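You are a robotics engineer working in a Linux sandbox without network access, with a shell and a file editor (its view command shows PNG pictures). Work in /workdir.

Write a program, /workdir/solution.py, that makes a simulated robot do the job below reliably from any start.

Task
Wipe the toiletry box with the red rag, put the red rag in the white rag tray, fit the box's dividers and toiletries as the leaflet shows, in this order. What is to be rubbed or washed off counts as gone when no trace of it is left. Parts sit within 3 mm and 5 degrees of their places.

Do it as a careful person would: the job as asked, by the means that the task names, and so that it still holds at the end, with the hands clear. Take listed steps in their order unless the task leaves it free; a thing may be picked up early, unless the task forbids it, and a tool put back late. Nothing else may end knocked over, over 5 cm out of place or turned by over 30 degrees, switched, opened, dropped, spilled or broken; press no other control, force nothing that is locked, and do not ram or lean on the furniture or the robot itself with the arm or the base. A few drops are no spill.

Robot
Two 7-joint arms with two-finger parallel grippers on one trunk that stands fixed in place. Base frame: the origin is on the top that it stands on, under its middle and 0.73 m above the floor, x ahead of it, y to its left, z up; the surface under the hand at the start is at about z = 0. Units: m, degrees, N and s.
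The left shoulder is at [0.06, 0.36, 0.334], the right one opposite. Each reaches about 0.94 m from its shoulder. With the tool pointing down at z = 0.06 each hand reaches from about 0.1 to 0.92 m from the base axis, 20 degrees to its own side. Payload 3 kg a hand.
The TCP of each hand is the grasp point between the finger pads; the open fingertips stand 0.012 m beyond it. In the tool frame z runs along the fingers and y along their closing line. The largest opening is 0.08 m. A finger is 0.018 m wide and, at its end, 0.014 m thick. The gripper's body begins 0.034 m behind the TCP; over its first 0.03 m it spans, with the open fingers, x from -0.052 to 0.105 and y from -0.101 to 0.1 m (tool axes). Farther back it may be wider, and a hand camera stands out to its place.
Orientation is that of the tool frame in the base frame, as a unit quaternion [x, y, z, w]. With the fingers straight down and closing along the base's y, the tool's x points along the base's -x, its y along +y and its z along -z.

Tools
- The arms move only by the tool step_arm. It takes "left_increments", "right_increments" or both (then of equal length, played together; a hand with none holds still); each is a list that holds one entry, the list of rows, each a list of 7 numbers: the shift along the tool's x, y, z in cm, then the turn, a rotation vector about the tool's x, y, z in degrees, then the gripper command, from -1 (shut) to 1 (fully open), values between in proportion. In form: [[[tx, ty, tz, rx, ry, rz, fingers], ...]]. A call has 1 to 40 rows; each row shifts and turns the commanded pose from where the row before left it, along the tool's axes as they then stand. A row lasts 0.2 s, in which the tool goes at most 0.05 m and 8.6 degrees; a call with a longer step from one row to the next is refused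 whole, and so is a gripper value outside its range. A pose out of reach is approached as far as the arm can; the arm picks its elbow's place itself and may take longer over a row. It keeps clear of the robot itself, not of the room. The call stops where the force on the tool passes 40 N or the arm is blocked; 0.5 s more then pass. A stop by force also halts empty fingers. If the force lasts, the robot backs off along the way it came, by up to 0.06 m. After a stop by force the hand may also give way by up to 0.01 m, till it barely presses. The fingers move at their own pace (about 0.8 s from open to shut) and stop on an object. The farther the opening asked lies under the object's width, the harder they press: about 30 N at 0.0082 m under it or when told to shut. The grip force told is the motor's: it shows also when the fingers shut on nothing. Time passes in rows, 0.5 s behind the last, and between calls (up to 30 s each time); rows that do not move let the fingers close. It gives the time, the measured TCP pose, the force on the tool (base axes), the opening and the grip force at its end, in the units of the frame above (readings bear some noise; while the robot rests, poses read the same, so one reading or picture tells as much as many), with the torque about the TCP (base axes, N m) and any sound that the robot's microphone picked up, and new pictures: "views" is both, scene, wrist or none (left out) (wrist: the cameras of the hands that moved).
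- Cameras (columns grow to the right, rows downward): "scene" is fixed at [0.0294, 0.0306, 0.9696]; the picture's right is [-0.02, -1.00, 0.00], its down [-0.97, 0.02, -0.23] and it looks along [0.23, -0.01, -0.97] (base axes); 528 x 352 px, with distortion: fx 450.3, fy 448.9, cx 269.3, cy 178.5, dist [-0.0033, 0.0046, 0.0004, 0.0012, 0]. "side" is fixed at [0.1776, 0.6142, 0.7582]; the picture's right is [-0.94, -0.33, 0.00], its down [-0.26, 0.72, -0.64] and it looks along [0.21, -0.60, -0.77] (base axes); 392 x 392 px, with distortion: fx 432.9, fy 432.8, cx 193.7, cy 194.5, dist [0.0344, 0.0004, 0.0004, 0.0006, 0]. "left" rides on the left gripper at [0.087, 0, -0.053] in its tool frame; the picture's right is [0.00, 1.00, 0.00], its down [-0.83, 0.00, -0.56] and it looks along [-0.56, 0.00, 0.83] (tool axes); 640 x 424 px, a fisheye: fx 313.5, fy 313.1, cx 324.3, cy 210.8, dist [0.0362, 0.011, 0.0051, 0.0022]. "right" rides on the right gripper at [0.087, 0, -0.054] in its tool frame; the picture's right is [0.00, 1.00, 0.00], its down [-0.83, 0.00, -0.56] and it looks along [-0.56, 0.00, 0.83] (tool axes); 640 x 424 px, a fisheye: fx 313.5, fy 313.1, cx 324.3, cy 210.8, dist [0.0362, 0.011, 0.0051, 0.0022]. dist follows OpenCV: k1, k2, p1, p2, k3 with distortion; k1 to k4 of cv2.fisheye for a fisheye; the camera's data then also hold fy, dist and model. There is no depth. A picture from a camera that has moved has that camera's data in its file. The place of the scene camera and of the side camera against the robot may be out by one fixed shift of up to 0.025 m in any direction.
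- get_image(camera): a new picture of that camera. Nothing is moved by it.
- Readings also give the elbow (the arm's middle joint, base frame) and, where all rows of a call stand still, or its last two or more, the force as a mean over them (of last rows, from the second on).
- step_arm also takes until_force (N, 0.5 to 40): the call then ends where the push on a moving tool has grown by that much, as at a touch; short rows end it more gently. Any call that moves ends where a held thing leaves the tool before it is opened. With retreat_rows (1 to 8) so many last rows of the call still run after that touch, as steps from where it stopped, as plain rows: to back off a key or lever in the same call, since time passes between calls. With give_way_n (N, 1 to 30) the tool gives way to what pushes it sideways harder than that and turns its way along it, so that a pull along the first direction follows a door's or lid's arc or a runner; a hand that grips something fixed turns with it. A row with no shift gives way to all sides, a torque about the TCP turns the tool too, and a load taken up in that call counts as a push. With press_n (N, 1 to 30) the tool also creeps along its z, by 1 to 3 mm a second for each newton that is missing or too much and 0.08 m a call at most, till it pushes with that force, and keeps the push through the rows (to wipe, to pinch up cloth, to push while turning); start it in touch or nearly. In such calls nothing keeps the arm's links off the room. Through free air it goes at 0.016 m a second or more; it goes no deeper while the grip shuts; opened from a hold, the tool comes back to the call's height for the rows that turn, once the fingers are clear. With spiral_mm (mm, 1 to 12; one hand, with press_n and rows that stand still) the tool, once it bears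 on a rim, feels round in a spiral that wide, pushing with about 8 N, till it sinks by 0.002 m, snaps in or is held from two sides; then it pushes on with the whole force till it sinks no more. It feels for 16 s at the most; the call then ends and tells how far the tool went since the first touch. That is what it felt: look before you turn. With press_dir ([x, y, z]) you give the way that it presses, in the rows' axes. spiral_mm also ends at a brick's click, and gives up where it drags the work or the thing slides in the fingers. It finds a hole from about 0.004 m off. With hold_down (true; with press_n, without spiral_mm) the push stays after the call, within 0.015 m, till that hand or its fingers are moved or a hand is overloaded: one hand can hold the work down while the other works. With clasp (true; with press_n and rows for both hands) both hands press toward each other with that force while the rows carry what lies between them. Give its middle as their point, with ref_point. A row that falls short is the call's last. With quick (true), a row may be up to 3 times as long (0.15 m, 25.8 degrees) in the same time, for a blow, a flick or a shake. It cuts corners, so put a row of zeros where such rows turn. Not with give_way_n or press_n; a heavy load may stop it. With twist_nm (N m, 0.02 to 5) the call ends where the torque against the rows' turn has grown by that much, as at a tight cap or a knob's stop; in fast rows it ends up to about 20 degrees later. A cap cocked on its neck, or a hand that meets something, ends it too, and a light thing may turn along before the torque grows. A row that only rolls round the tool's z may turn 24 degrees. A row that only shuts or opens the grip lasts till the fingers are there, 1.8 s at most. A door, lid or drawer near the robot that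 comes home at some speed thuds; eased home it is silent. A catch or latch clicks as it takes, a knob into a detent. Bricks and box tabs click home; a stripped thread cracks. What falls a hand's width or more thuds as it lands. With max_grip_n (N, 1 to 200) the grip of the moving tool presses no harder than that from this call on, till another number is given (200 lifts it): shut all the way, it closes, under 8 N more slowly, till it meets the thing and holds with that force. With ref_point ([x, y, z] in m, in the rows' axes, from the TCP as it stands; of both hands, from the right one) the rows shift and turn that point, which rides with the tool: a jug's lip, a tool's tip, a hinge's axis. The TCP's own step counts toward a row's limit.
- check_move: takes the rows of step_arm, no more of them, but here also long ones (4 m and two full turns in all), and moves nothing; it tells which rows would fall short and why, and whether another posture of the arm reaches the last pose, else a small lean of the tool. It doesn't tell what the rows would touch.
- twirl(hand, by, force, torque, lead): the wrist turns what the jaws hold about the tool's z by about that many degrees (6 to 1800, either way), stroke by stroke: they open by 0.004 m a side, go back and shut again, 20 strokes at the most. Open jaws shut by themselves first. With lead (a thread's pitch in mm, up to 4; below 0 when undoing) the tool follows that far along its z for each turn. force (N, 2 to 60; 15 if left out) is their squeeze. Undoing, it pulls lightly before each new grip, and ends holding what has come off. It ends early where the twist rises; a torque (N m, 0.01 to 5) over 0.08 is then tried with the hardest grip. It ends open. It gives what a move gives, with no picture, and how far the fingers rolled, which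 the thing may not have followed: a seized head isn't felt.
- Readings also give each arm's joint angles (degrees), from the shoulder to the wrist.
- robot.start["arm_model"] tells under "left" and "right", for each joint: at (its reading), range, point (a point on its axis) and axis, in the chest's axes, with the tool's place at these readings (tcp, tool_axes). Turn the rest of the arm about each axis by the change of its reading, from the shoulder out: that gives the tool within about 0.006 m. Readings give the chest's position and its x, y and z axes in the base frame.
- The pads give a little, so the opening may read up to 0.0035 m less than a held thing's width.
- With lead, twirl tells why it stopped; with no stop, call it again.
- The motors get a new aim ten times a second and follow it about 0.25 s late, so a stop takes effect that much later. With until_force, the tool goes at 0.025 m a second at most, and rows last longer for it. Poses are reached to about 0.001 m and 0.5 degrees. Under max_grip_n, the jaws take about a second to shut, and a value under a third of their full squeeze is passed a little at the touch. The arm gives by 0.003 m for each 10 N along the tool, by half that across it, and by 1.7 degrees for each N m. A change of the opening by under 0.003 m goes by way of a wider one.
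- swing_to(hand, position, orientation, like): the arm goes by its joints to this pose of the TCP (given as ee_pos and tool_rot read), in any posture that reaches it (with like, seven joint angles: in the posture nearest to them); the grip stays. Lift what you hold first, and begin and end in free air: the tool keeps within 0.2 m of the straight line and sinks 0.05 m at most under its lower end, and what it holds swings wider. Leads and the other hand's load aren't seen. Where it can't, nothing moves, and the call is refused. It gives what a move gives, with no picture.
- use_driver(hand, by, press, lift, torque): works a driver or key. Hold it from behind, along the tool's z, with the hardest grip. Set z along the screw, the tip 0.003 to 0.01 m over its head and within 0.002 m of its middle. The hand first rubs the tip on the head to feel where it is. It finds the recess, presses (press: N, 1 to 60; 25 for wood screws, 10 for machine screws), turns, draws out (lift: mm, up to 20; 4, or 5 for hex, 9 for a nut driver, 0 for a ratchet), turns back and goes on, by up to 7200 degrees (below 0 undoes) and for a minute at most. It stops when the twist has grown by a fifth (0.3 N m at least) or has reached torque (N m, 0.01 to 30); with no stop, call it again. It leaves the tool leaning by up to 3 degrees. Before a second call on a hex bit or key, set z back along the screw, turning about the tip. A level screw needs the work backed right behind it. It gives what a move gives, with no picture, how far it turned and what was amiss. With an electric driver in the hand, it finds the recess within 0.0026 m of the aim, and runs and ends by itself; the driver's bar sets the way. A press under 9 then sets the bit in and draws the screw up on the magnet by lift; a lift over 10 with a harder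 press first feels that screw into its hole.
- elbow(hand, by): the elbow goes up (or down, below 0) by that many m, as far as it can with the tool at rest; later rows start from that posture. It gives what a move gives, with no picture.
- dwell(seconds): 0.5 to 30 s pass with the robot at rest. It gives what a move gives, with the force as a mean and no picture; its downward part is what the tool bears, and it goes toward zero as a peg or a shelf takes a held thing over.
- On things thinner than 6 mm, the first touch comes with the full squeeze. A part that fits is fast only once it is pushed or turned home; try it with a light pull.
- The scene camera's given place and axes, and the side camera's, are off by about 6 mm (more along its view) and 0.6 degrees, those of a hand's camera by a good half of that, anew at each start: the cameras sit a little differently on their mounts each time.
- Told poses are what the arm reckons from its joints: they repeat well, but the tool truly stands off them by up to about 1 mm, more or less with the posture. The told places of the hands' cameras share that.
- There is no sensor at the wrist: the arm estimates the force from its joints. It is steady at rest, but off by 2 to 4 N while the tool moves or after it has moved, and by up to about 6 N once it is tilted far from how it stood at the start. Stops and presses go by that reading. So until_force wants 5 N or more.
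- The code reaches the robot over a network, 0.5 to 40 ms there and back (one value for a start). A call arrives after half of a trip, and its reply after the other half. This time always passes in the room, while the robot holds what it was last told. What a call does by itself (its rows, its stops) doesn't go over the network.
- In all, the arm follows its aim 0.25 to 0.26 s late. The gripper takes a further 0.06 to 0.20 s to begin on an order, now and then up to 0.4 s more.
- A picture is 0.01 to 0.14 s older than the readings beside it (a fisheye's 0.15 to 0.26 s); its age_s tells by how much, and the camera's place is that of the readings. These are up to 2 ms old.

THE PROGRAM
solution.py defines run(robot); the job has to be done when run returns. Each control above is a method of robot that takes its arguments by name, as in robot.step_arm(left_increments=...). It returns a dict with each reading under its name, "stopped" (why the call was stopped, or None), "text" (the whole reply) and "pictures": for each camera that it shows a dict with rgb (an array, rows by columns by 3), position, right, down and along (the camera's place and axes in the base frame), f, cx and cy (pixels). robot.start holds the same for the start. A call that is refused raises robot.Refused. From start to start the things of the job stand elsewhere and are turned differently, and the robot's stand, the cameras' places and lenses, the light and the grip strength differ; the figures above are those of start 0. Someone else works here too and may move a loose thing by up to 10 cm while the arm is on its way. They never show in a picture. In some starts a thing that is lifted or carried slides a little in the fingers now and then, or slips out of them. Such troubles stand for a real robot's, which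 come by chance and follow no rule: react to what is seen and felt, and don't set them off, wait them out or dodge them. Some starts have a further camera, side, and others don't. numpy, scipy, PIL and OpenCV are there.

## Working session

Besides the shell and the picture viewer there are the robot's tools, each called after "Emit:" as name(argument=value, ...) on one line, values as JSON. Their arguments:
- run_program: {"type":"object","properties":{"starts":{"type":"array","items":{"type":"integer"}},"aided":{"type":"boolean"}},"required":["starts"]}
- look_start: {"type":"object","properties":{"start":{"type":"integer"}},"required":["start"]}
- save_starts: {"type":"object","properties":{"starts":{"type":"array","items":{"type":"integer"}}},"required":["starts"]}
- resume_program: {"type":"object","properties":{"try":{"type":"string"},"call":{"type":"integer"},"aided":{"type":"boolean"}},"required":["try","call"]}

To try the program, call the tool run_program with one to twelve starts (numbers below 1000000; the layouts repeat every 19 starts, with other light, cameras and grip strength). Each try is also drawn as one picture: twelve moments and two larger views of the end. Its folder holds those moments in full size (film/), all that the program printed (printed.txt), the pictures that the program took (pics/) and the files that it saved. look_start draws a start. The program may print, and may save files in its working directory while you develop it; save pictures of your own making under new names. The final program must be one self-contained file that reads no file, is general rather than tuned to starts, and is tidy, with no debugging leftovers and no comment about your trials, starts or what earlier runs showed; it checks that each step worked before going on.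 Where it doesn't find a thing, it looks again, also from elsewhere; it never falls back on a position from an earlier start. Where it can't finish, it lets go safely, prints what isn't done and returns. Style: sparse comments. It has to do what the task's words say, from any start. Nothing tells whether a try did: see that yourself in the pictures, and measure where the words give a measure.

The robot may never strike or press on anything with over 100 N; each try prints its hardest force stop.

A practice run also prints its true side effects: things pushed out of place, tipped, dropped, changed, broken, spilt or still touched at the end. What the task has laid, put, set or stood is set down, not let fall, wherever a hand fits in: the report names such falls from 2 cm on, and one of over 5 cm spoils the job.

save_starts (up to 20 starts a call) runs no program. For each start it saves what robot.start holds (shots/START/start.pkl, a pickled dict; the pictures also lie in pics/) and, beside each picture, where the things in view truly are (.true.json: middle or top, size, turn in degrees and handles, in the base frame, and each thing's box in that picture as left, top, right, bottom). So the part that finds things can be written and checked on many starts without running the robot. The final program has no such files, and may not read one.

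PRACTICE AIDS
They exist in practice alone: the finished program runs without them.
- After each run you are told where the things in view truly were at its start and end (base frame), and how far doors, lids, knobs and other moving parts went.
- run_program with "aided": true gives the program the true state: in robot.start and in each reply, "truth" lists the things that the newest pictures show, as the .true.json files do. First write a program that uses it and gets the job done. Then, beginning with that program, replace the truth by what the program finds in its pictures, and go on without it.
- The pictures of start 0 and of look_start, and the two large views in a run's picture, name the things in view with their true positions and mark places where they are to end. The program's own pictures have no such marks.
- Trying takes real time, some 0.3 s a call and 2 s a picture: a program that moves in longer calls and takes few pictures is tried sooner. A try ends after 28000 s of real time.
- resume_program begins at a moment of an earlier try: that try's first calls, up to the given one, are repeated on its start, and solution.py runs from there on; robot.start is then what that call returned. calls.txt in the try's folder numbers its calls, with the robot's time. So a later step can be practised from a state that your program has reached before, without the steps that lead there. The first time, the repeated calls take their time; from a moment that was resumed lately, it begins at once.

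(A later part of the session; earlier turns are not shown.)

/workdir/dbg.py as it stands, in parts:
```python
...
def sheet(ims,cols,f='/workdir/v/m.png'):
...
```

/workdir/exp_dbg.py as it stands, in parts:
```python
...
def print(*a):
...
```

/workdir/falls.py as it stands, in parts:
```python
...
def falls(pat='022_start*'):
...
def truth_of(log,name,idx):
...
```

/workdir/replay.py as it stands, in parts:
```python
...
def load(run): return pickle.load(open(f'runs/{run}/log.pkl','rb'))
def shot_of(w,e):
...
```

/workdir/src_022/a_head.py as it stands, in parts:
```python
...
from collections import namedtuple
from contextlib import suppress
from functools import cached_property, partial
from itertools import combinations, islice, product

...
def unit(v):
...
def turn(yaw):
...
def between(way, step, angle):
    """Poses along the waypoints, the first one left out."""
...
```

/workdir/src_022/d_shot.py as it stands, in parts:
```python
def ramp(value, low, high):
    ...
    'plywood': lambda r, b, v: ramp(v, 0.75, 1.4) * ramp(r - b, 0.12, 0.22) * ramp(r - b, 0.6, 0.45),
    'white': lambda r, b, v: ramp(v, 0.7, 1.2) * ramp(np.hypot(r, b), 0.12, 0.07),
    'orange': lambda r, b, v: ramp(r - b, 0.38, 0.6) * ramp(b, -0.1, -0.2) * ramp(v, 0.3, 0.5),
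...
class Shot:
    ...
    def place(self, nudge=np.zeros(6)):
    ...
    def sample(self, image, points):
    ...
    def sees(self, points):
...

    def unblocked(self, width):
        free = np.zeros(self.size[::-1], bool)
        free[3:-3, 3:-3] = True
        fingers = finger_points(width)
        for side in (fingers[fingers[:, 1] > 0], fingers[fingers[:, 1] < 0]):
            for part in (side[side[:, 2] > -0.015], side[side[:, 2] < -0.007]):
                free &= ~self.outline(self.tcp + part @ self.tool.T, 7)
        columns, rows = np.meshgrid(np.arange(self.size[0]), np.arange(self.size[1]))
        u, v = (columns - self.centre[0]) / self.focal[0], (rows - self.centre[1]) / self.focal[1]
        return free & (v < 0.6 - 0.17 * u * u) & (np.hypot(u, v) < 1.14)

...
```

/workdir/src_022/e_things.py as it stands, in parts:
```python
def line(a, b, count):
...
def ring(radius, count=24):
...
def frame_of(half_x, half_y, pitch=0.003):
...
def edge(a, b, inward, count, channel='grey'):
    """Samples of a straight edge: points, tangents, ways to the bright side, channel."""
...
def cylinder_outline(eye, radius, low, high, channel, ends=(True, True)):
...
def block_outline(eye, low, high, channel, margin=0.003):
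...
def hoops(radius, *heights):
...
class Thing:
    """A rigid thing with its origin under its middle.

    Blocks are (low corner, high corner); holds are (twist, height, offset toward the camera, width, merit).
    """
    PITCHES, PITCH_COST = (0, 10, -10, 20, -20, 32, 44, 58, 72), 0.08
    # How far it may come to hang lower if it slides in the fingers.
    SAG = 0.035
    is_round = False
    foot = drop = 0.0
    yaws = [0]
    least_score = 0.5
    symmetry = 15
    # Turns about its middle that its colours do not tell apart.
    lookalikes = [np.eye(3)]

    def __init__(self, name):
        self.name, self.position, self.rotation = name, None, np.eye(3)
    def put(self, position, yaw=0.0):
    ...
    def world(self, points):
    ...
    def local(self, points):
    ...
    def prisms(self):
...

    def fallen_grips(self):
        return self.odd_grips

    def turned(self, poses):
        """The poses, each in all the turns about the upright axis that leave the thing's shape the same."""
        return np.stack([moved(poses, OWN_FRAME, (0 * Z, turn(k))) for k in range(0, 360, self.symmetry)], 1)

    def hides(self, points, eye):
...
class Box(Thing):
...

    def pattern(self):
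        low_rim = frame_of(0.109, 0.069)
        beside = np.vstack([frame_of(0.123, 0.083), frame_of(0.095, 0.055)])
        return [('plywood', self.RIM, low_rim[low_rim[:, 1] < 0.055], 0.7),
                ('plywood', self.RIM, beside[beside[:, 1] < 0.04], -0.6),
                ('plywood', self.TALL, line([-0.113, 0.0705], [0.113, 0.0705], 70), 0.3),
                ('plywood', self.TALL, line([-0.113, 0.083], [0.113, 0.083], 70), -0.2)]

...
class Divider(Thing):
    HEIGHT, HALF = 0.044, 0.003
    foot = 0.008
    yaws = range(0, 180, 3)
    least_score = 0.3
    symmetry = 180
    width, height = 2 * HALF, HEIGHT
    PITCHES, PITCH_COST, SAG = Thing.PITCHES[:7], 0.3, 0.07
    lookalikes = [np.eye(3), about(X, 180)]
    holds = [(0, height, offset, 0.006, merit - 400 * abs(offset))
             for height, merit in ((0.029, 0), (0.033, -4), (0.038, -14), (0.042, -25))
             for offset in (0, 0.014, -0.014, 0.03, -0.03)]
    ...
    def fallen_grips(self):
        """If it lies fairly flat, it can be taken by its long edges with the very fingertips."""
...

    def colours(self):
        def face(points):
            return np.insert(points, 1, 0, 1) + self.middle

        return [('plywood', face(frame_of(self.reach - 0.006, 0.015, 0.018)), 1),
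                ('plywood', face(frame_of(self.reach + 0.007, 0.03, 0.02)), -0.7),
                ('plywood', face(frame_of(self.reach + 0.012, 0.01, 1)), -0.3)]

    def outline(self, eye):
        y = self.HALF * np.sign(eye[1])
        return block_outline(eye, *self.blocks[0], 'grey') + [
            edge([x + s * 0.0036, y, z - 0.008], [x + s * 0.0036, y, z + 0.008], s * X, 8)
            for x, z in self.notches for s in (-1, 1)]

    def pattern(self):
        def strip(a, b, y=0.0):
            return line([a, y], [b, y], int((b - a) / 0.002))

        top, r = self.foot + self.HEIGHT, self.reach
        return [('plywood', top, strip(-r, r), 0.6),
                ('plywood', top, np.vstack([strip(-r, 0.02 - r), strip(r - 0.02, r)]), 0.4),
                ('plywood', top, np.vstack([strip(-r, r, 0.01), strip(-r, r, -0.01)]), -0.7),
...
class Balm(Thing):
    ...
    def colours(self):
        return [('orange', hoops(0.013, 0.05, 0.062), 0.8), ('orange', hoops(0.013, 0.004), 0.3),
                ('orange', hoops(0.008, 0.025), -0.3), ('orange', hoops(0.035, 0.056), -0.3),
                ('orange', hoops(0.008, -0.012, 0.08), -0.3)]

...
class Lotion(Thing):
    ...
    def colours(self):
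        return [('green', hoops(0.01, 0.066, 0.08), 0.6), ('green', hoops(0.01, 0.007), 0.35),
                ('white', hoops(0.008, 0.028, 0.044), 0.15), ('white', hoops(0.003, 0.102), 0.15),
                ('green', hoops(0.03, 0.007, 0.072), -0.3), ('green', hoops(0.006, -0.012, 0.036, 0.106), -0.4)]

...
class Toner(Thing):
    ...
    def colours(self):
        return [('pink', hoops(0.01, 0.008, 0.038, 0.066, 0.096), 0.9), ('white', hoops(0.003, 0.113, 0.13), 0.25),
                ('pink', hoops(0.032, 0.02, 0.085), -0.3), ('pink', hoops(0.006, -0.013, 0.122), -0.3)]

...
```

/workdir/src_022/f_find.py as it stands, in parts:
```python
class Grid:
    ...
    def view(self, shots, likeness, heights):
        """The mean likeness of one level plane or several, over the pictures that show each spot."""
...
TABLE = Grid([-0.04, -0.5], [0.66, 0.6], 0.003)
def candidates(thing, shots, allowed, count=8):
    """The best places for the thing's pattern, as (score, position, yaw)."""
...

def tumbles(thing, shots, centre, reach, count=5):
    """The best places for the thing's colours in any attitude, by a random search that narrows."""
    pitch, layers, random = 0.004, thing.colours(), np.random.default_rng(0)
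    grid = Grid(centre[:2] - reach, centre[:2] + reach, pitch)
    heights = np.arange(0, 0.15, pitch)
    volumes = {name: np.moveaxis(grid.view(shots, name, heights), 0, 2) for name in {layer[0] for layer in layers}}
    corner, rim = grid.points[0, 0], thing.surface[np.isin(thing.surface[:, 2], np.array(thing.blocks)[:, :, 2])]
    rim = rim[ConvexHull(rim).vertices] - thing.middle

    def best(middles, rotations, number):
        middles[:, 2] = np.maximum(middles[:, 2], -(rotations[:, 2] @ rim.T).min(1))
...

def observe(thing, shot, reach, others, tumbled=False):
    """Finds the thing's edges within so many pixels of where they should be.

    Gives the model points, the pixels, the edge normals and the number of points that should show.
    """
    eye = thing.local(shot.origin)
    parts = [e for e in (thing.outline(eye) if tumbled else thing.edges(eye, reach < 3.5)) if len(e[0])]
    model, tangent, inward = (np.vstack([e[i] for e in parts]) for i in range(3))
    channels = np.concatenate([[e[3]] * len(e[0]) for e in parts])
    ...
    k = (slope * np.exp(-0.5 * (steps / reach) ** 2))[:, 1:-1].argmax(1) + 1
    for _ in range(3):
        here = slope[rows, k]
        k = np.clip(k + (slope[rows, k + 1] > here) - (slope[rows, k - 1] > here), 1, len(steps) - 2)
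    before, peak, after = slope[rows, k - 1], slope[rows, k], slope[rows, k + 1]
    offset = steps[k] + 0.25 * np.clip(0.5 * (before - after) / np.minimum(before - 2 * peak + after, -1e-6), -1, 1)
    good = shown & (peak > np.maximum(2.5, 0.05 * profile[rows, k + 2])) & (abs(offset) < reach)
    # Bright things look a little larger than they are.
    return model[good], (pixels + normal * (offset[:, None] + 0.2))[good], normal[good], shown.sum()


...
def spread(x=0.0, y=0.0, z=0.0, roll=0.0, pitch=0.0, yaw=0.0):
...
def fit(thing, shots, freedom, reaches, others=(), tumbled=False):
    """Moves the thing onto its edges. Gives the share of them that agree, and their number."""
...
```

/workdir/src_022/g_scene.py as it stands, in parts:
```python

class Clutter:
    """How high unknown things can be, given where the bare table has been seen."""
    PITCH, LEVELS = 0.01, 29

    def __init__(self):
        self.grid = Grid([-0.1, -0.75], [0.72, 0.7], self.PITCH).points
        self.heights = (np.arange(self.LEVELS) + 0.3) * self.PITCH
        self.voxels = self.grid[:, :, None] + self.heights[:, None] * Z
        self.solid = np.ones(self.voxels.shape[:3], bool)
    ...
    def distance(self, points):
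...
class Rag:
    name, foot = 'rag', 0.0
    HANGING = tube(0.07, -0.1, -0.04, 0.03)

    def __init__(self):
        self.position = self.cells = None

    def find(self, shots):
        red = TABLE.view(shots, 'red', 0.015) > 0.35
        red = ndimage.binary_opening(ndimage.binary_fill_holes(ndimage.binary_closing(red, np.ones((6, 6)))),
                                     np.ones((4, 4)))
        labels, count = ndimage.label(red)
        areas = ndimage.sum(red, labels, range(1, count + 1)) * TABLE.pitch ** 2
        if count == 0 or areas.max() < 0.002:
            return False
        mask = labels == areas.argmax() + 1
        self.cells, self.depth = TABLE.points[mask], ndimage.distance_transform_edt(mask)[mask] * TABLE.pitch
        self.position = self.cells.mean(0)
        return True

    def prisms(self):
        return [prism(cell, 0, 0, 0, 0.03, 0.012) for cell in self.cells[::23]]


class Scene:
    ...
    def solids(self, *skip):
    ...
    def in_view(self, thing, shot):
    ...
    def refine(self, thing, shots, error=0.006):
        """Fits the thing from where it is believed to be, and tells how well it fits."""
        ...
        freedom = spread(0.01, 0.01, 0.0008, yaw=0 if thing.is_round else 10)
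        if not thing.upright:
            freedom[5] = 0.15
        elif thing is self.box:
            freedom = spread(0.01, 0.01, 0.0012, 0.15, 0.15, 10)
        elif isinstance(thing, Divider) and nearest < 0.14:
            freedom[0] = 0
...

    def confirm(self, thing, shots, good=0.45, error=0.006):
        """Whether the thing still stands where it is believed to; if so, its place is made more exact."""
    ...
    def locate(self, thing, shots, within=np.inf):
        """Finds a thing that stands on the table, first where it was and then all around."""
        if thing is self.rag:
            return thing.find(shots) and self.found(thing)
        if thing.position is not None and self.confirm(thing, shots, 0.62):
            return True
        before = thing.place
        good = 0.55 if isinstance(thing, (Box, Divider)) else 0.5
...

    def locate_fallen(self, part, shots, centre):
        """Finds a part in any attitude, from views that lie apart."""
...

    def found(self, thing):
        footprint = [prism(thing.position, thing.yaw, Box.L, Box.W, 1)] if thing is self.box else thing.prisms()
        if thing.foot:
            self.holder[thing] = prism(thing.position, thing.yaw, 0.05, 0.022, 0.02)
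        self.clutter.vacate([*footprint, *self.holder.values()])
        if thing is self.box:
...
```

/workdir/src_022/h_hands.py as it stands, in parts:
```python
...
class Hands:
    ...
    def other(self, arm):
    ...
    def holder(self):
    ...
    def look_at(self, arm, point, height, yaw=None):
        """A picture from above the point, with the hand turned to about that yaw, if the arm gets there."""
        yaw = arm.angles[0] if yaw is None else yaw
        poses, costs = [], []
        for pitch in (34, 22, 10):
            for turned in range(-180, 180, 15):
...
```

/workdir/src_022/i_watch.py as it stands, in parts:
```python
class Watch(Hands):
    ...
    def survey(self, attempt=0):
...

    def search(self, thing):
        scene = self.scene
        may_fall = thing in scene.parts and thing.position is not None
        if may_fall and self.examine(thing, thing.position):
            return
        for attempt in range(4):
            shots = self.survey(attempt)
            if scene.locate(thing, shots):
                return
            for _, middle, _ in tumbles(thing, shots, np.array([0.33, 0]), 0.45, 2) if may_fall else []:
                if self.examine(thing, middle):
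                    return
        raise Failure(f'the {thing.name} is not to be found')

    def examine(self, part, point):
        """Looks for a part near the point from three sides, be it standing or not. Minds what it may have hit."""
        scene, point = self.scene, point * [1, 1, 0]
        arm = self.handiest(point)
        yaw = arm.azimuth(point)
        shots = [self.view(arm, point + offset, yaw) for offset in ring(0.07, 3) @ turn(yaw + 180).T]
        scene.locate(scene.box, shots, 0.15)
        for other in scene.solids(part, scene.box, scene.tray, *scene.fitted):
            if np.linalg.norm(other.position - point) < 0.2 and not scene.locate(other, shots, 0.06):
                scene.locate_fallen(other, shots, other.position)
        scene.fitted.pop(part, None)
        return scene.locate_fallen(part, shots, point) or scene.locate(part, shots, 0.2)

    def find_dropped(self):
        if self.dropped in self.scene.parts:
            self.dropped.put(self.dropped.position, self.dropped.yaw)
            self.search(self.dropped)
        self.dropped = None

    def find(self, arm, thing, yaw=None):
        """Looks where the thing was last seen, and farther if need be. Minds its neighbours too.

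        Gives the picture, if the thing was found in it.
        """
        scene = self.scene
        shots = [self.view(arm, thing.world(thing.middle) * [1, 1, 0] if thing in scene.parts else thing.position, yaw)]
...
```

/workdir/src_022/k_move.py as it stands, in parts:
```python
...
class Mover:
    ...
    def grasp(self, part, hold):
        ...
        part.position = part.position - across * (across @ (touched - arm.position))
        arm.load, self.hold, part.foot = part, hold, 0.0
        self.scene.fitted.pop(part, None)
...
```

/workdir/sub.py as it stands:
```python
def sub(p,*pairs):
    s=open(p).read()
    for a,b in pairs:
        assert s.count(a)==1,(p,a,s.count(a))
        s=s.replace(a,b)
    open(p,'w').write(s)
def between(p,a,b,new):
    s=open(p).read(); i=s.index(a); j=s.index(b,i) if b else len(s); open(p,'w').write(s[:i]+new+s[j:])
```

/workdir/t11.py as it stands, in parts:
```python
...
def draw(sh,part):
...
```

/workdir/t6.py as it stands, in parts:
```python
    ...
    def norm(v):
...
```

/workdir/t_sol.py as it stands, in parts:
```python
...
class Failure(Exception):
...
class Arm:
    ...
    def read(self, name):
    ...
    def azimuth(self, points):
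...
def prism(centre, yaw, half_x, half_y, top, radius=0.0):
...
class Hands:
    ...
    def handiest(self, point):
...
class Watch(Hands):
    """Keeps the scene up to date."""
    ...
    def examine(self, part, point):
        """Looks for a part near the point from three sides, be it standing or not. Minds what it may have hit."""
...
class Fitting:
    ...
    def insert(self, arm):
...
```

View /workdir/v/m.png

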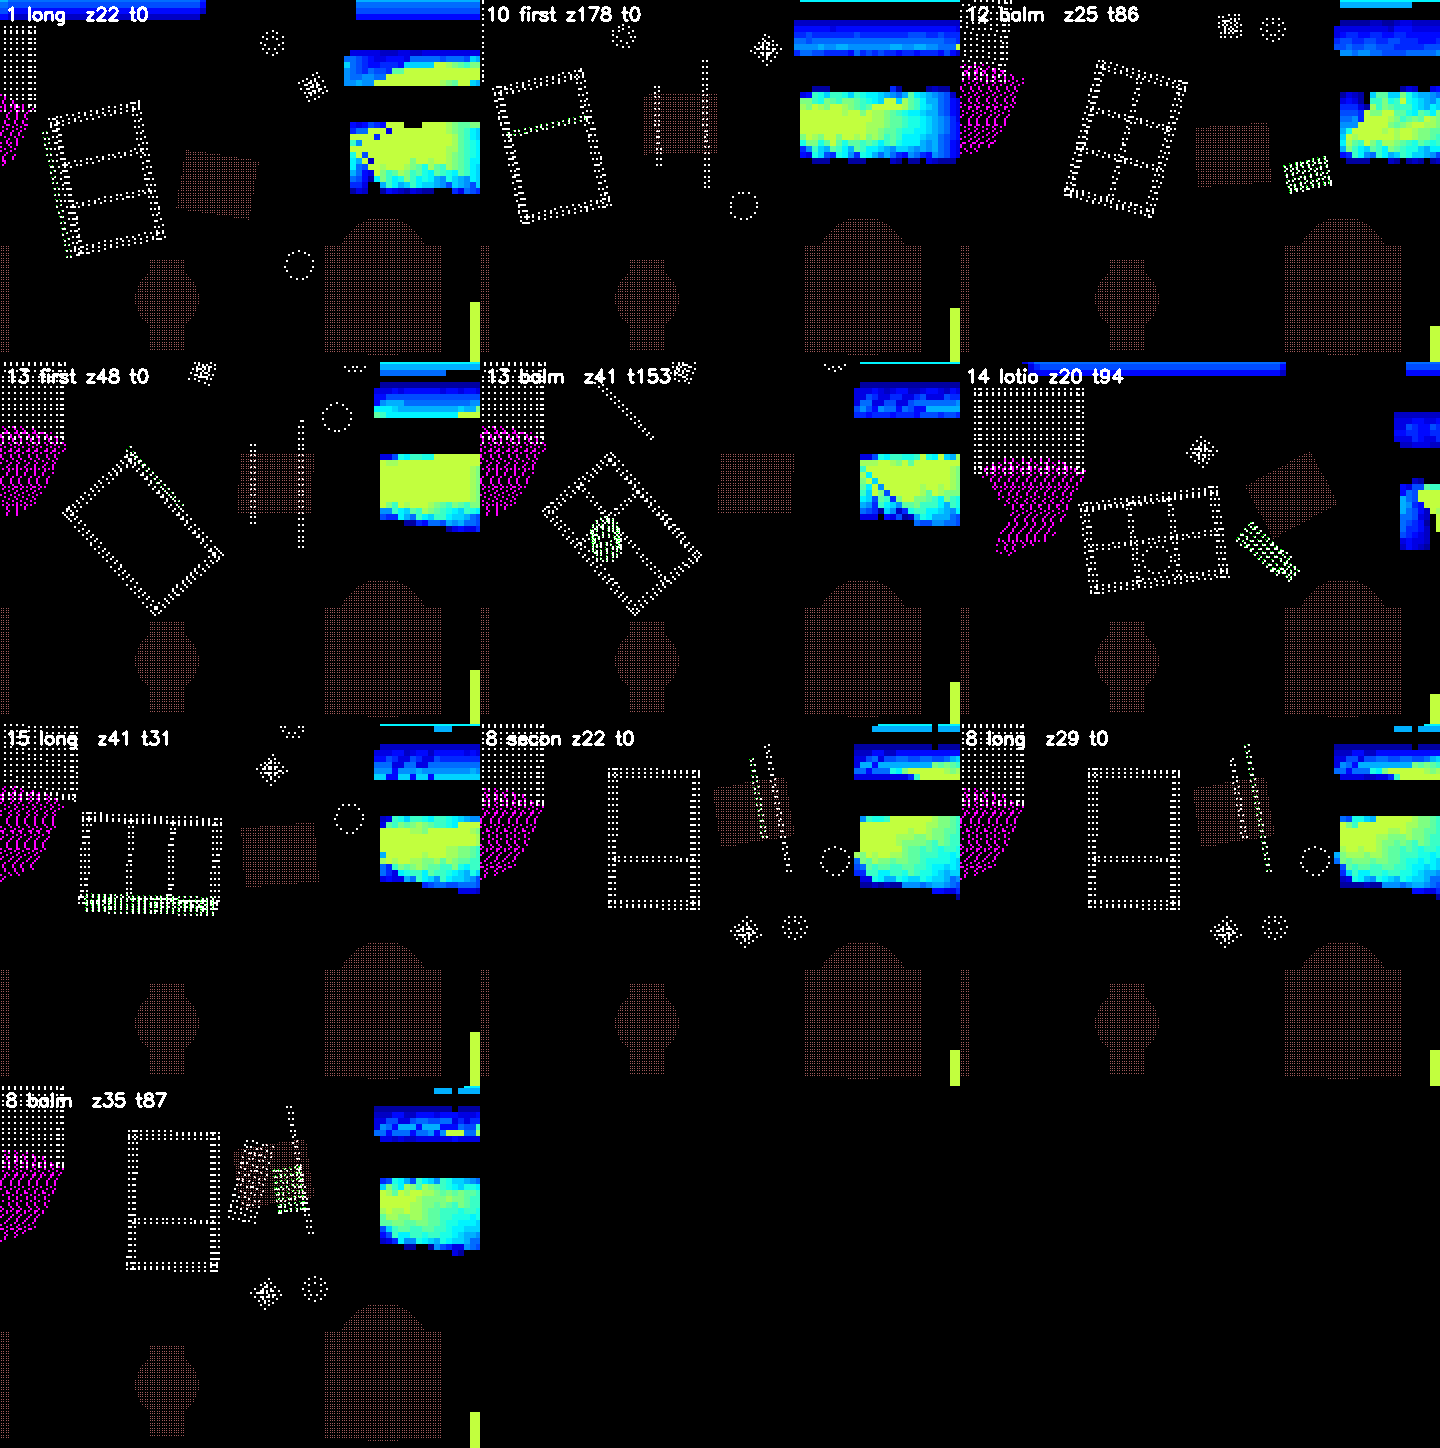

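```bash
cd /workdir; python3 - <<'E'
from sub import *
sub('src/a_head.py',("from contextlib import suppress\n","from contextlib import suppress\nfrom copy import copy\n"))
sub('src/d_shot.py',("""    def unblocked(self, width):""","""    def without(self, things):
        \"\"\"The same picture with these things blanked out.\"\"\"
        shot = copy(self)
        for thing in things:
            for block in thing.blocks:
                shot.open = shot.open & ~self.outline(thing.world(list(product(*zip(*block)))), 3)
        return shot

    def unblocked(self, width):"""))
sub('src/e_things.py',("""    def fallen_grips(self):
        return self.odd_grips
""","""    def fallen_grips(self):
        return self.odd_grips

    def marks(self, eye):
        \"\"\"Spots that tell one end from the other: bright ones, dark ones, their channel and their surface's normal.\"\"\"
        return []
"""),
("""    def outline(self, eye):
        y = self.HALF * np.sign(eye[1])
        return block_outline(eye, *self.blocks[0], 'grey') + [
            edge([x + s * 0.0036, y, z - 0.008], [x + s * 0.0036, y, z + 0.008], s * X, 8)
            for x, z in self.notches for s in (-1, 1)]
""","""    def outline(self, eye):
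        return block_outline(eye, *self.blocks[0], 'any')

    def marks(self, eye):
        side, marks = np.sign(eye[1]), []
        for x, z in self.notches:
            end = np.sign(z - self.HEIGHT / 2)
            face = line([x, side * self.HALF, z - 0.008], [x, side * self.HALF, z + 0.008], 8)
            mouth = line([x, -0.002, z + 0.011 * end], [x, 0.002, z + 0.011 * end], 8)
            marks += [(np.vstack([notch + 0.008 * X, notch - 0.008 * X]), notch, 'grey', normal)
                      for notch, normal in ((face, side * Y), (mouth, end * Z))]
        return marks
"""),
("""    def outline(self, eye):
        return [*cylinder_outline(eye, 0.0227, 0.05,""","""    def marks(self, eye):
        near = unit(eye * [1, 1, 0])
        arc = 0.0222 * turn(np.arange(-40, 41, 10)) @ near
        return [(arc + Z * 0.05, arc + Z * 0.018, 'orange', near)]

    def outline(self, eye):
        return [*cylinder_outline(eye, 0.0227, 0.05,"""),
("""    def pattern(self):
        def strip(a, b, y=0.0):""","""    def pattern(self):
        def strip(a, b, y=0.0):"""))
sub('src/f_find.py',("""def observe(thing""",'''def marked(thing, shots, others):
    """Above zero if the thing's marks show where they should, below zero if they are missing."""
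    total = weights = 0.0
    for shot in shots:
        eye = thing.local(shot.origin)
        for bright, dark, channel, normal in thing.marks(eye):
            points = thing.world(np.vstack([bright, dark]))
            if shot.sees(points).all() and not any(other.hides(points, shot.origin).any() for other in others):
                a, b = (np.median(shot.sample(shot.channel(channel), thing.world(p))) for p in (bright, dark))
                weight = max(unit(eye - dark.mean(0)) @ normal, 0) ** 2
                total, weights = total + weight * np.clip((a - b) / max(a, b, 8) - 0.15, -0.3, 0.3), weights + weight
    return total / (weights + 0.1)


def observe(thing'''))
between('src/g_scene.py',"    def locate_fallen","    def found(",'''    def guesses(self, part, shots, centre):
        """Places where a part may stand or lie, going by what the pictures show besides the known things."""
        shots = [shot.without(self.solids(part, self.tray, *self.toiletries)) for shot in shots]
        places = [(middle - rotation @ part.middle, rotation) for _, middle, rotation in tumbles(part, shots, centre, 0.22)]
        near = np.linalg.norm(TABLE.points - centre * [1, 1, 0], axis=-1) < 0.25
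        for part.foot in (0.02, 0.008, 0.0) if isinstance(part, Divider) else [0.0]:
            places += [(position, turn(yaw)) for _, position, yaw in candidates(part, shots, near, 2)]
        return places

    def locate_fallen(self, part, shots, centre):
        """Finds a part in any attitude, from views that lie apart."""
        before, ranked, others = part.place, [], self.solids(part, self.tray)
        taken = [p for other in others if other.upright for p in other.prisms()]
        for (position, rotation), change in product(self.guesses(part, shots, centre), part.lookalikes):
            part.position, part.rotation = position + rotation @ (part.middle - change @ part.middle), rotation @ change
            for reaches in ((9, 7, 5, 4), (4, 2.5, 1.5, 1.5)):
                share, count = fit(part, shots, spread(0.01, 0.01, 0.01, 15, 15, 15), reaches, others, True)
            points = part.world(part.surface)
            lowest = points[:, 2].min()
            DEBUG.append((share, count, marked(part, shots, others), lowest, (distance(points, taken) < -0.0015).mean(), part.world(part.middle), part.rotation))
            if share > 0.45 and count > 40 and lowest > -0.006 and (distance(points, taken) < -0.0015).mean() < 0.05:
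                ranked.append((share + marked(part, shots, others), part.position - Z * lowest * (lowest < 0.003),
                               part.rotation))
        part.position, part.rotation = max(ranked, key=lambda r: r[0])[1:] if ranked else before
        if part.upright:
            part.put(part.world(part.middle) - part.middle, part.yaw)
            part.foot = max(part.position[2], 0)
        return bool(ranked) and self.found(part)

''')
sub('src/g_scene.py',("""        if thing.foot:
            self.holder[thing] = prism(thing.position, thing.yaw, 0.05, 0.022, 0.02)
""","""        if thing.in_holder:
            self.holder[thing] = prism(thing.position, thing.yaw, 0.05, 0.022, 0.02)
"""),
("""        if thing.position is not None and self.confirm(thing, shots, 0.62):
            return True
""","""        if not thing.upright:
            return self.confirm(thing, shots)
        if thing.position is not None and self.confirm(thing, shots, 0.62):
            return True
"""),
("    name, foot = 'rag', 0.0","    name, in_holder = 'rag', False"),
("class Clutter:","DEBUG = []\n\n\nclass Clutter:"),
("        before, ranked, others = part.place, [], self.solids(part, self.tray)\n","        before, ranked, others = part.place, [], self.solids(part, self.tray)\n        part.in_holder = False\n"))
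sub('src/e_things.py',("    is_round = False\n    foot = drop = 0.0","    is_round = in_holder = False\n    foot = drop = 0.0"),("    foot = 0.008\n","    in_holder, foot = True, 0.008\n"))
sub('src/k_move.py',("arm.load, self.hold, part.foot = part, hold, 0.0","arm.load, self.hold, part.in_holder, part.foot = part, hold, False, 0.0"))
sub('src/h_hands.py',("""        yaw = arm.angles[0] if yaw is None else yaw
""","""        yaw = arm.angles[0] if yaw is None else yaw
        arm.opening = arm.opening if arm.load else 0.08
"""))
E
cat > t17.py <<'E'
from falls import *
from t11 import draw
from dbg import sheet
D=pickle.load(open('v/falls.pkl','rb')); ims=[]; last=None; only=sys.argv[1:]
for (run,i),(kind,name,sc) in D.items():
    if kind!='fall' or (only and f'{run[9:]}:{i}' not in only): continue
    if run!=last: log=load(run); last=run
    w=Watch(FR(0)); w.scene=sc; p=[q for q in sc.parts if q.name==name][0]; p.foot=0
    for q in sc.parts: q.in_holder=False
    idx=[j for j in range(i,min(i+3,len(log))) if 'view' in log[j]['tag']]
    shots=[shot_of(w,log[j]) for j in idx]; t=truth_of(log,name,idx); it=iter(shots)
    if len(shots)<3: print(run,name,'few',[log[j]['tag'] for j in range(i,i+4)]); continue
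    w.view=lambda *a,**k:next(it); t0=time.time(); S.DEBUG.clear()
    ok=w.examine(p,p.position); tl=np.degrees(np.arccos(p.rotation[2,2]))
    err=(p.world(p.middle)-t['centre'])*1e3 if t else np.zeros(3); bad=not ok or np.linalg.norm(err)>4 or (t and abs(tl-t['tilt'])>5)
    print(f'{run[9:]}:{i}',name[:8],ok,err.round(1),'tilt %.0f/%s'%(tl,t and t['tilt']),'%.0fs'%(time.time()-t0),'BAD' if bad else '')
    for d in sorted(S.DEBUG,key=lambda d:-d[0]-d[2])[:8 if bad or only else 0]: print('     share %.2f n %d mark %.2f low %.3f pen %.2f'%d[:5],d[5],'tilt %.0f'%np.degrees(np.arccos(d[6][2,2])), t and t['centre'])
    if bad or only: ims+=[cv2.resize(draw(s,p),None,fx=.75,fy=.75) for s in shots]
if ims: sheet(ims,6 if len(ims)>9 else 3)
E
time python3 t17.py
```

```text
1:22 long div True [-42.2 186.7   8. ] tilt 0/120 7s BAD
     share 0.38 n 58 mark 0.00 low 0.011 pen 0.00 [0.41  0.066 0.083] tilt 78 [0.192, -0.005, 0.014]
     share 0.16 n 16 mark 0.16 low 0.003 pen 0.01 [0.105 0.159 0.085] tilt 134 [0.192, -0.005, 0.014]
     share 0.39 n 35 mark -0.08 low -0.016 pen 0.01 [0.127 0.173 0.067] tilt 74 [0.192, -0.005, 0.014]
     share 0.29 n 31 mark -0.01 low 0.075 pen 0.00 [0.38  0.058 0.146] tilt 44 [0.192, -0.005, 0.014]
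     share 0.34 n 36 mark -0.07 low 0.013 pen 0.00 [0.436 0.056 0.108] tilt 111 [0.192, -0.005, 0.014]
     share 0.34 n 36 mark -0.07 low 0.014 pen 0.00 [0.435 0.056 0.11 ] tilt 69 [0.192, -0.005, 0.014]
     share 0.37 n 33 mark -0.12 low -0.017 pen 0.01 [0.128 0.174 0.066] tilt 106 [0.192, -0.005, 0.014]
     share 0.16 n 20 mark -0.00 low 0.065 pen 0.00 [0.378 0.06  0.14 ] tilt 136 [0.192, -0.005, 0.014]
1:44 toner bo True [-1.1  0.2  0.3] tilt 0/0 3s 
10:10 first sh True [-127.7  -68.5   15.3] tilt 144/180 6s BAD
     share 1.00 n 51 mark 0.00 low 0.034 pen 0.27 [0.21  0.228 0.057] tilt 6 [0.423, -0.037, 0.022]
     share 1.00 n 51 mark 0.00 low 0.034 pen 0.27 [0.21  0.228 0.057] tilt 174 [0.423, -0.037, 0.022]
     share 0.70 n 43 mark -0.00 low 0.000 pen 0.04 [ 0.295 -0.105  0.038] tilt 144 [0.423, -0.037, 0.022]
     share 0.67 n 33 mark -0.00 low -0.024 pen 0.01 [ 0.326 -0.107  0.035] tilt 94 [0.423, -0.037, 0.022]
     share 0.56 n 36 mark 0.00 low -0.022 pen 0.02 [ 0.319 -0.104  0.039] tilt 79 [0.423, -0.037, 0.022]
     share 0.64 n 109 mark -0.11 low 0.076 pen 0.08 [0.212 0.214 0.097] tilt 147 [0.423, -0.037, 0.022]
     share 0.65 n 110 mark -0.13 low 0.076 pen 0.08 [0.212 0.214 0.097] tilt 33 [0.423, -0.037, 0.022]
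     share 0.53 n 69 mark -0.14 low 0.001 pen 0.09 [ 0.321 -0.086  0.041] tilt 20 [0.423, -0.037, 0.022]
10:50 long div True [0. 0. 0.] tilt 107/None 6s 
10:74 toner bo True [0. 0. 0.] tilt 0/None 3s 
12:16 second s True [-0.5  0.2 -0.6] tilt 89/90 6s 
12:34 balm pot True [ 0.  -2.2  3.3] tilt 84/89 2s 
13:10 first sh True [-0.6 -0.7  1.3] tilt 0/0 6s 
13:32 long div True [ 0.2 -0.3 -0.6] tilt 104/101 6s 
13:44 balm pot True [-0.1 -0.3  0.2] tilt 180/180 10s 
14:16 second s True [-0.5 -0.4  9.9] tilt 0/0 6s BAD
     share 0.69 n 149 mark 0.18 low 0.018 pen 0.00 [ 0.256 -0.241  0.04 ] tilt 2 [0.257, -0.241, 0.03]
     share 0.60 n 135 mark 0.24 low -0.001 pen 0.00 [ 0.256 -0.239  0.023] tilt 8 [0.257, -0.241, 0.03]
     share 0.60 n 134 mark 0.15 low -0.001 pen 0.00 [ 0.256 -0.239  0.023] tilt 172 [0.257, -0.241, 0.03]
     share 0.69 n 150 mark -0.00 low 0.018 pen 0.00 [ 0.256 -0.241  0.04 ] tilt 177 [0.257, -0.241, 0.03]
     share 0.55 n 122 mark 0.07 low -0.019 pen 0.00 [ 0.255 -0.241  0.015] tilt 169 [0.257, -0.241, 0.03]
     share 0.60 n 134 mark -0.05 low -0.007 pen 0.00 [ 0.256 -0.241  0.017] tilt 3 [0.257, -0.241, 0.03]
     share 0.46 n 104 mark 0.06 low -0.016 pen 0.00 [ 0.256 -0.24   0.006] tilt 177 [0.257, -0.241, 0.03]
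     share 0.52 n 94 mark 0.00 low 0.049 pen 0.00 [ 0.257 -0.242  0.071] tilt 178 [0.257, -0.241, 0.03]
14:51 lotion b True [-0.6 -1.8  1.6] tilt 94/90 3s 
15:10 first sh True [-0.5  0.4  0.2] tilt 92/91 9s 
15:32 long div True [-0.3  0.1  0.6] tilt 0/0 6s 
15:56 lotion b True [ 0.2 -1.1  1.5] tilt 93/90 3s 
8:16 second s True [0.3 0.1 1.2] tilt 0/0 6s 
8:36 balm pot False [-10.  152.9  -7. ] tilt 0/88 10s BAD
     share 0.95 n 136 mark 0.27 low 0.018 pen 0.00 [ 0.34  -0.138  0.023] tilt 95 [0.33, -0.198, 0.041]
     share 0.95 n 135 mark 0.27 low 0.018 pen 0.00 [ 0.34  -0.138  0.023] tilt 95 [0.33, -0.198, 0.041]
     share 1.00 n 46 mark 0.00 low 0.007 pen 0.00 [ 0.335 -0.236  0.029] tilt 153 [0.33, -0.198, 0.041]
     share 1.00 n 78 mark 0.00 low 0.005 pen 0.67 [0.302 0.06  0.028] tilt 8 [0.33, -0.198, 0.041]
     share 1.00 n 78 mark 0.00 low 0.005 pen 0.67 [0.302 0.06  0.028] tilt 172 [0.33, -0.198, 0.041]
     share 1.00 n 78 mark 0.00 low 0.005 pen 0.42 [0.326 0.062 0.027] tilt 2 [0.33, -0.198, 0.041]
     share 1.00 n 78 mark 0.00 low 0.005 pen 0.42 [0.326 0.062 0.027] tilt 178 [0.33, -0.198, 0.041]
     share 0.97 n 31 mark 0.00 low 0.007 pen 0.00 [ 0.336 -0.235  0.029] tilt 24 [0.33, -0.198, 0.041]
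9:22 long div True [ 0.1 -1.2  2.5] tilt 107/102 8s BAD
     share 0.86 n 174 mark 0.29 low -0.003 pen 0.00 [ 0.165 -0.162  0.007] tilt 107 [0.165, -0.161, 0.008]
     share 0.86 n 174 mark 0.29 low -0.003 pen 0.00 [ 0.165 -0.162  0.007] tilt 107 [0.165, -0.161, 0.008]
     share 0.86 n 174 mark -0.14 low -0.003 pen 0.00 [ 0.165 -0.162  0.007] tilt 73 [0.165, -0.161, 0.008]
     share 0.86 n 174 mark -0.14 low -0.003 pen 0.00 [ 0.165 -0.162  0.007] tilt 73 [0.165, -0.161, 0.008]
     share 0.51 n 103 mark 0.18 low 0.006 pen 0.00 [ 0.172 -0.155  0.029] tilt 24 [0.165, -0.161, 0.008]
     share 0.59 n 73 mark 0.00 low 0.034 pen 0.20 [0.359 0.097 0.057] tilt 12 [0.165, -0.161, 0.008]
     share 0.59 n 73 mark 0.00 low 0.034 pen 0.20 [0.359 0.097 0.057] tilt 168 [0.165, -0.161, 0.008]
     share 0.44 n 55 mark 0.00 low -0.008 pen 0.00 [0.566 0.054 0.051] tilt 139 [0.165, -0.161, 0.008]
9:35 balm pot True [ 0.7 -0.7  0.7] tilt 91/89 2s 
9:62 toner bo True [-0.  -1.2  0.2] tilt 0/0 3s 
real	1m52.648s
user	1m49.008s
sys	0m8.898s
```

```bash
cd /workdir; python3 - <<'E'
from sub import *
sub('src/f_find.py',("normal[good], shown.sum()","normal[good], np.where(shown, 1, 0.35 * tumbled).sum()"),
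("def tumbles(thing, shots, centre, reach, count=5):\n    \"\"\"The best places for the thing's colours in any attitude, by a random search that narrows.\"\"\"\n    pitch, layers, random = 0.004, thing.colours(), np.random.default_rng(0)",
"def tumbles(thing, layers, shots, centre, reach, count=4):\n    \"\"\"The best places for layers of colour in any attitude, by a random search that narrows.\"\"\"\n    pitch, random = 0.004, np.random.default_rng(0)"))
sub('src/d_shot.py',("    'white': lambda","    'shaded plywood': lambda r, b, v: ramp(v, 0.5, 0.9) * ramp(r - b, 0.12, 0.22) * ramp(r - b, 0.6, 0.45),\n    'white': lambda"))
between('src/e_things.py',"    def colours(self):\n        def face","    def marks(self, eye):\n        side",'''    def colours(self):
        def face(half_x, half_z, pitch):
            return np.insert(frame_of(self.reach + half_x, half_z, pitch), 1, 0, 1) + self.middle

        return [[(name, face(-0.006, 0.015, 0.018), 1), (name, face(0.007, 0.03, 0.02), -0.7),
                 (name, face(0.012, 0.01, 1), -0.3)] for name in ('plywood', 'shaded plywood')]

    def outline(self, eye):
        if abs(self.rotation[2, 2]) < 0.96:
            return block_outline(eye, *self.blocks[0], 'any')
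        r, h, z = self.reach, self.HALF, self.HEIGHT * (self.rotation[2, 2] > 0)
        return [e for s in (-1, 1) for e in (edge([0.002 - r, s * h, z], [r - 0.002, s * h, z], -s * Y, 32),
                                             edge([s * r, -h / 2, z], [s * r, h / 2, z], -s * X, 6))]

''')
s=open('src/e_things.py').read()
s=s.replace("""        return [('orange', hoops(0.013, 0.05, 0.062), 0.8), ('orange', hoops(0.013, 0.004), 0.3),
                ('orange', hoops(0.008, 0.025), -0.3), ('orange', hoops(0.035, 0.056), -0.3),
                ('orange', hoops(0.008, -0.012, 0.08), -0.3)]""","""        return [[('orange', hoops(0.013, 0.05, 0.062), 0.8), ('orange', hoops(0.013, 0.004), 0.3),
                 ('orange', hoops(0.008, 0.025), -0.3), ('orange', hoops(0.035, 0.056), -0.3),
                 ('orange', hoops(0.008, -0.012, 0.08), -0.3)]]""")
s=s.replace("""        return [('green', hoops(0.01, 0.066, 0.08), 0.6), ('green', hoops(0.01, 0.007), 0.35),
                ('white', hoops(0.008, 0.028, 0.044), 0.15), ('white', hoops(0.003, 0.102), 0.15),
                ('green', hoops(0.03, 0.007, 0.072), -0.3), ('green', hoops(0.006, -0.012, 0.036, 0.106), -0.4)]""","""        return [[('green', hoops(0.01, 0.066, 0.08), 0.6), ('green', hoops(0.01, 0.007), 0.35),
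                 ('white', hoops(0.008, 0.028, 0.044), 0.15), ('white', hoops(0.003, 0.102), 0.15),
                 ('green', hoops(0.03, 0.007, 0.072), -0.3), ('green', hoops(0.006, -0.012, 0.036, 0.106), -0.4)]]""")
s=s.replace("""        return [('pink', hoops(0.01, 0.008, 0.038, 0.066, 0.096), 0.9), ('white', hoops(0.003, 0.113, 0.13), 0.25),
                ('pink', hoops(0.032, 0.02, 0.085), -0.3), ('pink', hoops(0.006, -0.013, 0.122), -0.3)]""","""        return [[('pink', hoops(0.01, 0.008, 0.038, 0.066, 0.096), 0.9), ('white', hoops(0.003, 0.113, 0.13), 0.25),
                 ('pink', hoops(0.032, 0.02, 0.085), -0.3), ('pink', hoops(0.006, -0.013, 0.122), -0.3)]]""")
open('src/e_things.py','w').write(s)
between('src/g_scene.py',"    def guesses","    def found(",'''    def guesses(self, part, shots, centre, reach):
        """Places where a part may lie or stand, going by what the pictures show besides the known things."""
        shots = [shot.without(self.solids(part, self.tray, *self.toiletries)) for shot in shots]
        places = [(score, middle - rotation @ part.middle, rotation) for layers in part.colours()
                  for score, middle, rotation in tumbles(part, layers, shots, centre, reach)]
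        near = np.linalg.norm(TABLE.points - centre * [1, 1, 0], axis=-1) < reach
        for part.foot in (0.02, 0.008, 0.0) if isinstance(part, Divider) else [0.0]:
            places += [(score, position, turn(yaw)) for score, position, yaw in candidates(part, shots, near, 2)]
        return [place[1:] for place in sorted(places, key=lambda place: -place[0])]

    def locate_fallen(self, part, shots, centre):
        """Finds a part in any attitude, from views that lie apart."""
        before, ranked, others = part.place, [], self.solids(part, self.tray)
        taken = [p for other in others if other.upright for p in other.prisms()]
        part.in_holder = False
        for (position, rotation), change in product(self.guesses(part, shots, centre, 0.22), part.lookalikes):
            part.position, part.rotation = position + rotation @ (part.middle - change @ part.middle), rotation @ change
            standing = isinstance(part, Divider) and abs(rotation[2, 2]) > 0.999
            freedom = spread(0.01, 0.01, 0.01, *[15 * (not standing)] * 2, 15)
            for reaches in ((9, 7, 5, 4), (4, 2.5, 1.5, 1.5))[standing:]:
                share = fit(part, shots, freedom, reaches, others, True)[0]
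            points = part.world(part.surface)
            lowest = points[:, 2].min()
            DEBUG.append((share, 0, marked(part, shots, others), lowest, (distance(points, taken) < -0.0015).mean(), part.world(part.middle), part.rotation))
            if share > 0.42 and -0.006 < lowest < 0.09 and (distance(points, taken) < -0.0015).mean() < 0.05:
                ranked.append((share + marked(part, shots, others), part.position - Z * lowest * (lowest < 0.003),
                               part.rotation))
        part.position, part.rotation = max(ranked, key=lambda r: r[0])[1:] if ranked else before
        if part.upright:
            part.put(part.world(part.middle) - part.middle, part.yaw)
            part.foot = max(part.position[2], 0)
        return bool(ranked) and self.found(part)

''')
between('src/i_watch.py',"    def search(","    def find_dropped",'''    def search(self, thing):
        scene, tried = self.scene, []
        may_fall = thing in scene.parts and thing.position is not None
        if may_fall and self.examine(thing, thing.position):
            return
        for attempt in range(4):
            shots = self.survey(attempt)
            if not may_fall and scene.locate(thing, shots):
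                return
            for position, rotation in scene.guesses(thing, shots, X * 0.33, 0.45) if may_fall else []:
                middle = position + rotation @ thing.middle
                if len(tried) < 2 * (attempt + 1) and all(np.linalg.norm(middle - point) > 0.08 for point in tried):
                    tried.append(middle)
                    if self.examine(thing, middle):
                        return
        raise Failure(f'the {thing.name} is not to be found')

    def examine(self, part, point, again=True):
        """Looks for a part near the point from three sides, be it standing or not. Minds what it may have hit."""
        scene, point = self.scene, point * [1, 1, 0]
        arm = self.handiest(point)
        yaw = arm.azimuth(point)
        shots = [self.view(arm, point + offset, yaw) for offset in ring(0.07, 3) @ turn(yaw + 180).T]
        scene.fitted.pop(part, None)
        part.put(point - Z)
        scene.locate(scene.box, shots, 0.15)
        for other in scene.solids(part, scene.box, scene.tray):
            if sum(scene.in_view(other, shot) for shot in shots) > 1 and np.linalg.norm(other.position - point) < 0.2:
                seated = other in scene.fitted and isinstance(other, Divider)
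                if not seated and not scene.confirm(other, shots, 0.5, 0.003):
                    scene.fitted.pop(other, None)
                    scene.locate_fallen(other, shots, other.position)
        part.put(point)
        if not scene.locate_fallen(part, shots, point):
            return False
        middle = part.world(part.middle)
        return not again or np.linalg.norm((middle - point)[:2]) < 0.11 or self.examine(part, middle, False)

''')
sub('t17.py',("ok=w.examine(p,p.position)","ok=w.examine(p,p.position,False)"))
E
time python3 t17.py
```

```text
Traceback (most recent call last):
  File "/workdir/t17.py", line 14, in <module>
    ok=w.examine(p,p.position,False); tl=np.degrees(np.arccos(p.rotation[2,2]))
  File "/workdir/t_sol.py", line 1558, in examine
    if not scene.locate_fallen(part, shots, point):
           ~~~~~~~~~~~~~~~~~~~^^^^^^^^^^^^^^^^^^^^
  File "/workdir/t_sol.py", line 1295, in locate_fallen
    for reaches in ((9, 7, 5, 4), (4, 2.5, 1.5, 1.5))[standing:]:
                   ~~~~~~~~~~~~~~~~~~~~~~~~~~~~~~~~~~^^^^^^^^^^^
TypeError: slice indices must be integers or None or have an __index__ method

real	0m7.797s
user	0m6.832s
sys	0m1.244s
```

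```bash
cd /workdir; python3 - <<'E'
from sub import *
sub('src/g_scene.py',("""            for reaches in ((9, 7, 5, 4), (4, 2.5, 1.5, 1.5))[standing:]:
""","""            for reaches in ((4, 4) if standing else (9, 7, 5, 4), (4, 2.5, 1.5, 1.5)):
"""))
E
time python3 t17.py
```

```text
1:22 long div True [-0.3 -0.6  0.4] tilt 122/120 7s 
1:44 toner bo True [-1.1  0.2  0.3] tilt 0/0 3s 
10:10 first sh True [ 0.8 -1.5  0. ] tilt 180/180 7s 
10:50 long div True [0. 0. 0.] tilt 107/None 8s 
10:74 toner bo True [0. 0. 0.] tilt 0/None 3s 
12:16 second s True [-0.5  0.1 -0.7] tilt 89/90 7s 
12:34 balm pot True [ 0.  -2.2  3.3] tilt 84/89 2s 
13:10 first sh True [-0.8 -0.5  0.4] tilt 0/0 7s 
13:32 long div True [ 0.2 -0.3 -0.6] tilt 104/101 8s 
13:44 balm pot True [-0.1 -0.3  0.2] tilt 180/180 9s 
14:16 second s True [-0.4 -0.8 -1.1] tilt 0/0 8s 
14:51 lotion b True [-0.6 -1.8  1.6] tilt 94/90 2s 
15:10 first sh True [-0.5  0.4  0.2] tilt 93/91 8s 
15:32 long div True [ 0.2  0.1 -0.2] tilt 0/0 8s 
15:56 lotion b True [ 0.2 -1.1  1.5] tilt 93/90 2s 
8:16 second s True [ 0.5  0.1 -0.9] tilt 0/0 7s 
8:36 balm pot False [-10.  152.9  -7. ] tilt 0/88 2s BAD
     share 0.10 n 0 mark 0.27 low 0.032 pen 0.00 [ 0.523 -0.116  0.07 ] tilt 56 [0.33, -0.198, 0.041]
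     share 0.19 n 0 mark 0.00 low 0.019 pen 0.00 [ 0.566 -0.108  0.045] tilt 85 [0.33, -0.198, 0.041]
     share 0.11 n 0 mark 0.00 low 0.036 pen 0.00 [ 0.566 -0.145  0.07 ] tilt 111 [0.33, -0.198, 0.041]
     share 0.11 n 0 mark 0.00 low 0.037 pen 0.00 [ 0.569 -0.145  0.069] tilt 73 [0.33, -0.198, 0.041]
     share 0.10 n 0 mark 0.00 low 0.028 pen 0.00 [ 0.539 -0.162  0.067] tilt 126 [0.33, -0.198, 0.041]
     share 0.22 n 0 mark -0.16 low 0.015 pen 0.00 [ 0.561 -0.107  0.041] tilt 96 [0.33, -0.198, 0.041]
     share 0.05 n 0 mark 0.00 low 0.038 pen 0.00 [ 0.553 -0.15   0.072] tilt 67 [0.33, -0.198, 0.041]
     share 0.12 n 0 mark -0.27 low -0.005 pen 0.00 [ 0.549 -0.112  0.034] tilt 127 [0.33, -0.198, 0.041]
9:22 long div True [ 0.1 -1.2  2.5] tilt 107/102 8s BAD
     share 0.76 n 0 mark 0.29 low -0.003 pen 0.00 [ 0.165 -0.162  0.007] tilt 107 [0.165, -0.161, 0.008]
     share 0.75 n 0 mark 0.29 low -0.003 pen 0.00 [ 0.165 -0.162  0.007] tilt 107 [0.165, -0.161, 0.008]
     share 0.75 n 0 mark 0.29 low -0.003 pen 0.00 [ 0.165 -0.162  0.007] tilt 107 [0.165, -0.161, 0.008]
     share 0.75 n 0 mark 0.29 low -0.003 pen 0.00 [ 0.165 -0.162  0.007] tilt 107 [0.165, -0.161, 0.008]
     share 0.75 n 0 mark -0.14 low -0.003 pen 0.00 [ 0.165 -0.162  0.007] tilt 73 [0.165, -0.161, 0.008]
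     share 0.75 n 0 mark -0.14 low -0.003 pen 0.00 [ 0.165 -0.162  0.007] tilt 73 [0.165, -0.161, 0.008]
     share 0.75 n 0 mark -0.14 low -0.003 pen 0.00 [ 0.165 -0.162  0.007] tilt 73 [0.165, -0.161, 0.008]
     share 0.74 n 0 mark -0.14 low -0.003 pen 0.00 [ 0.165 -0.162  0.007] tilt 73 [0.165, -0.161, 0.008]
9:35 balm pot True [ 0.7 -0.6  0.3] tilt 91/89 2s 
9:62 toner bo True [-0.  -1.2  0.2] tilt 0/0 3s 
real	1m54.336s
user	1m49.668s
sys	0m10.920s
```

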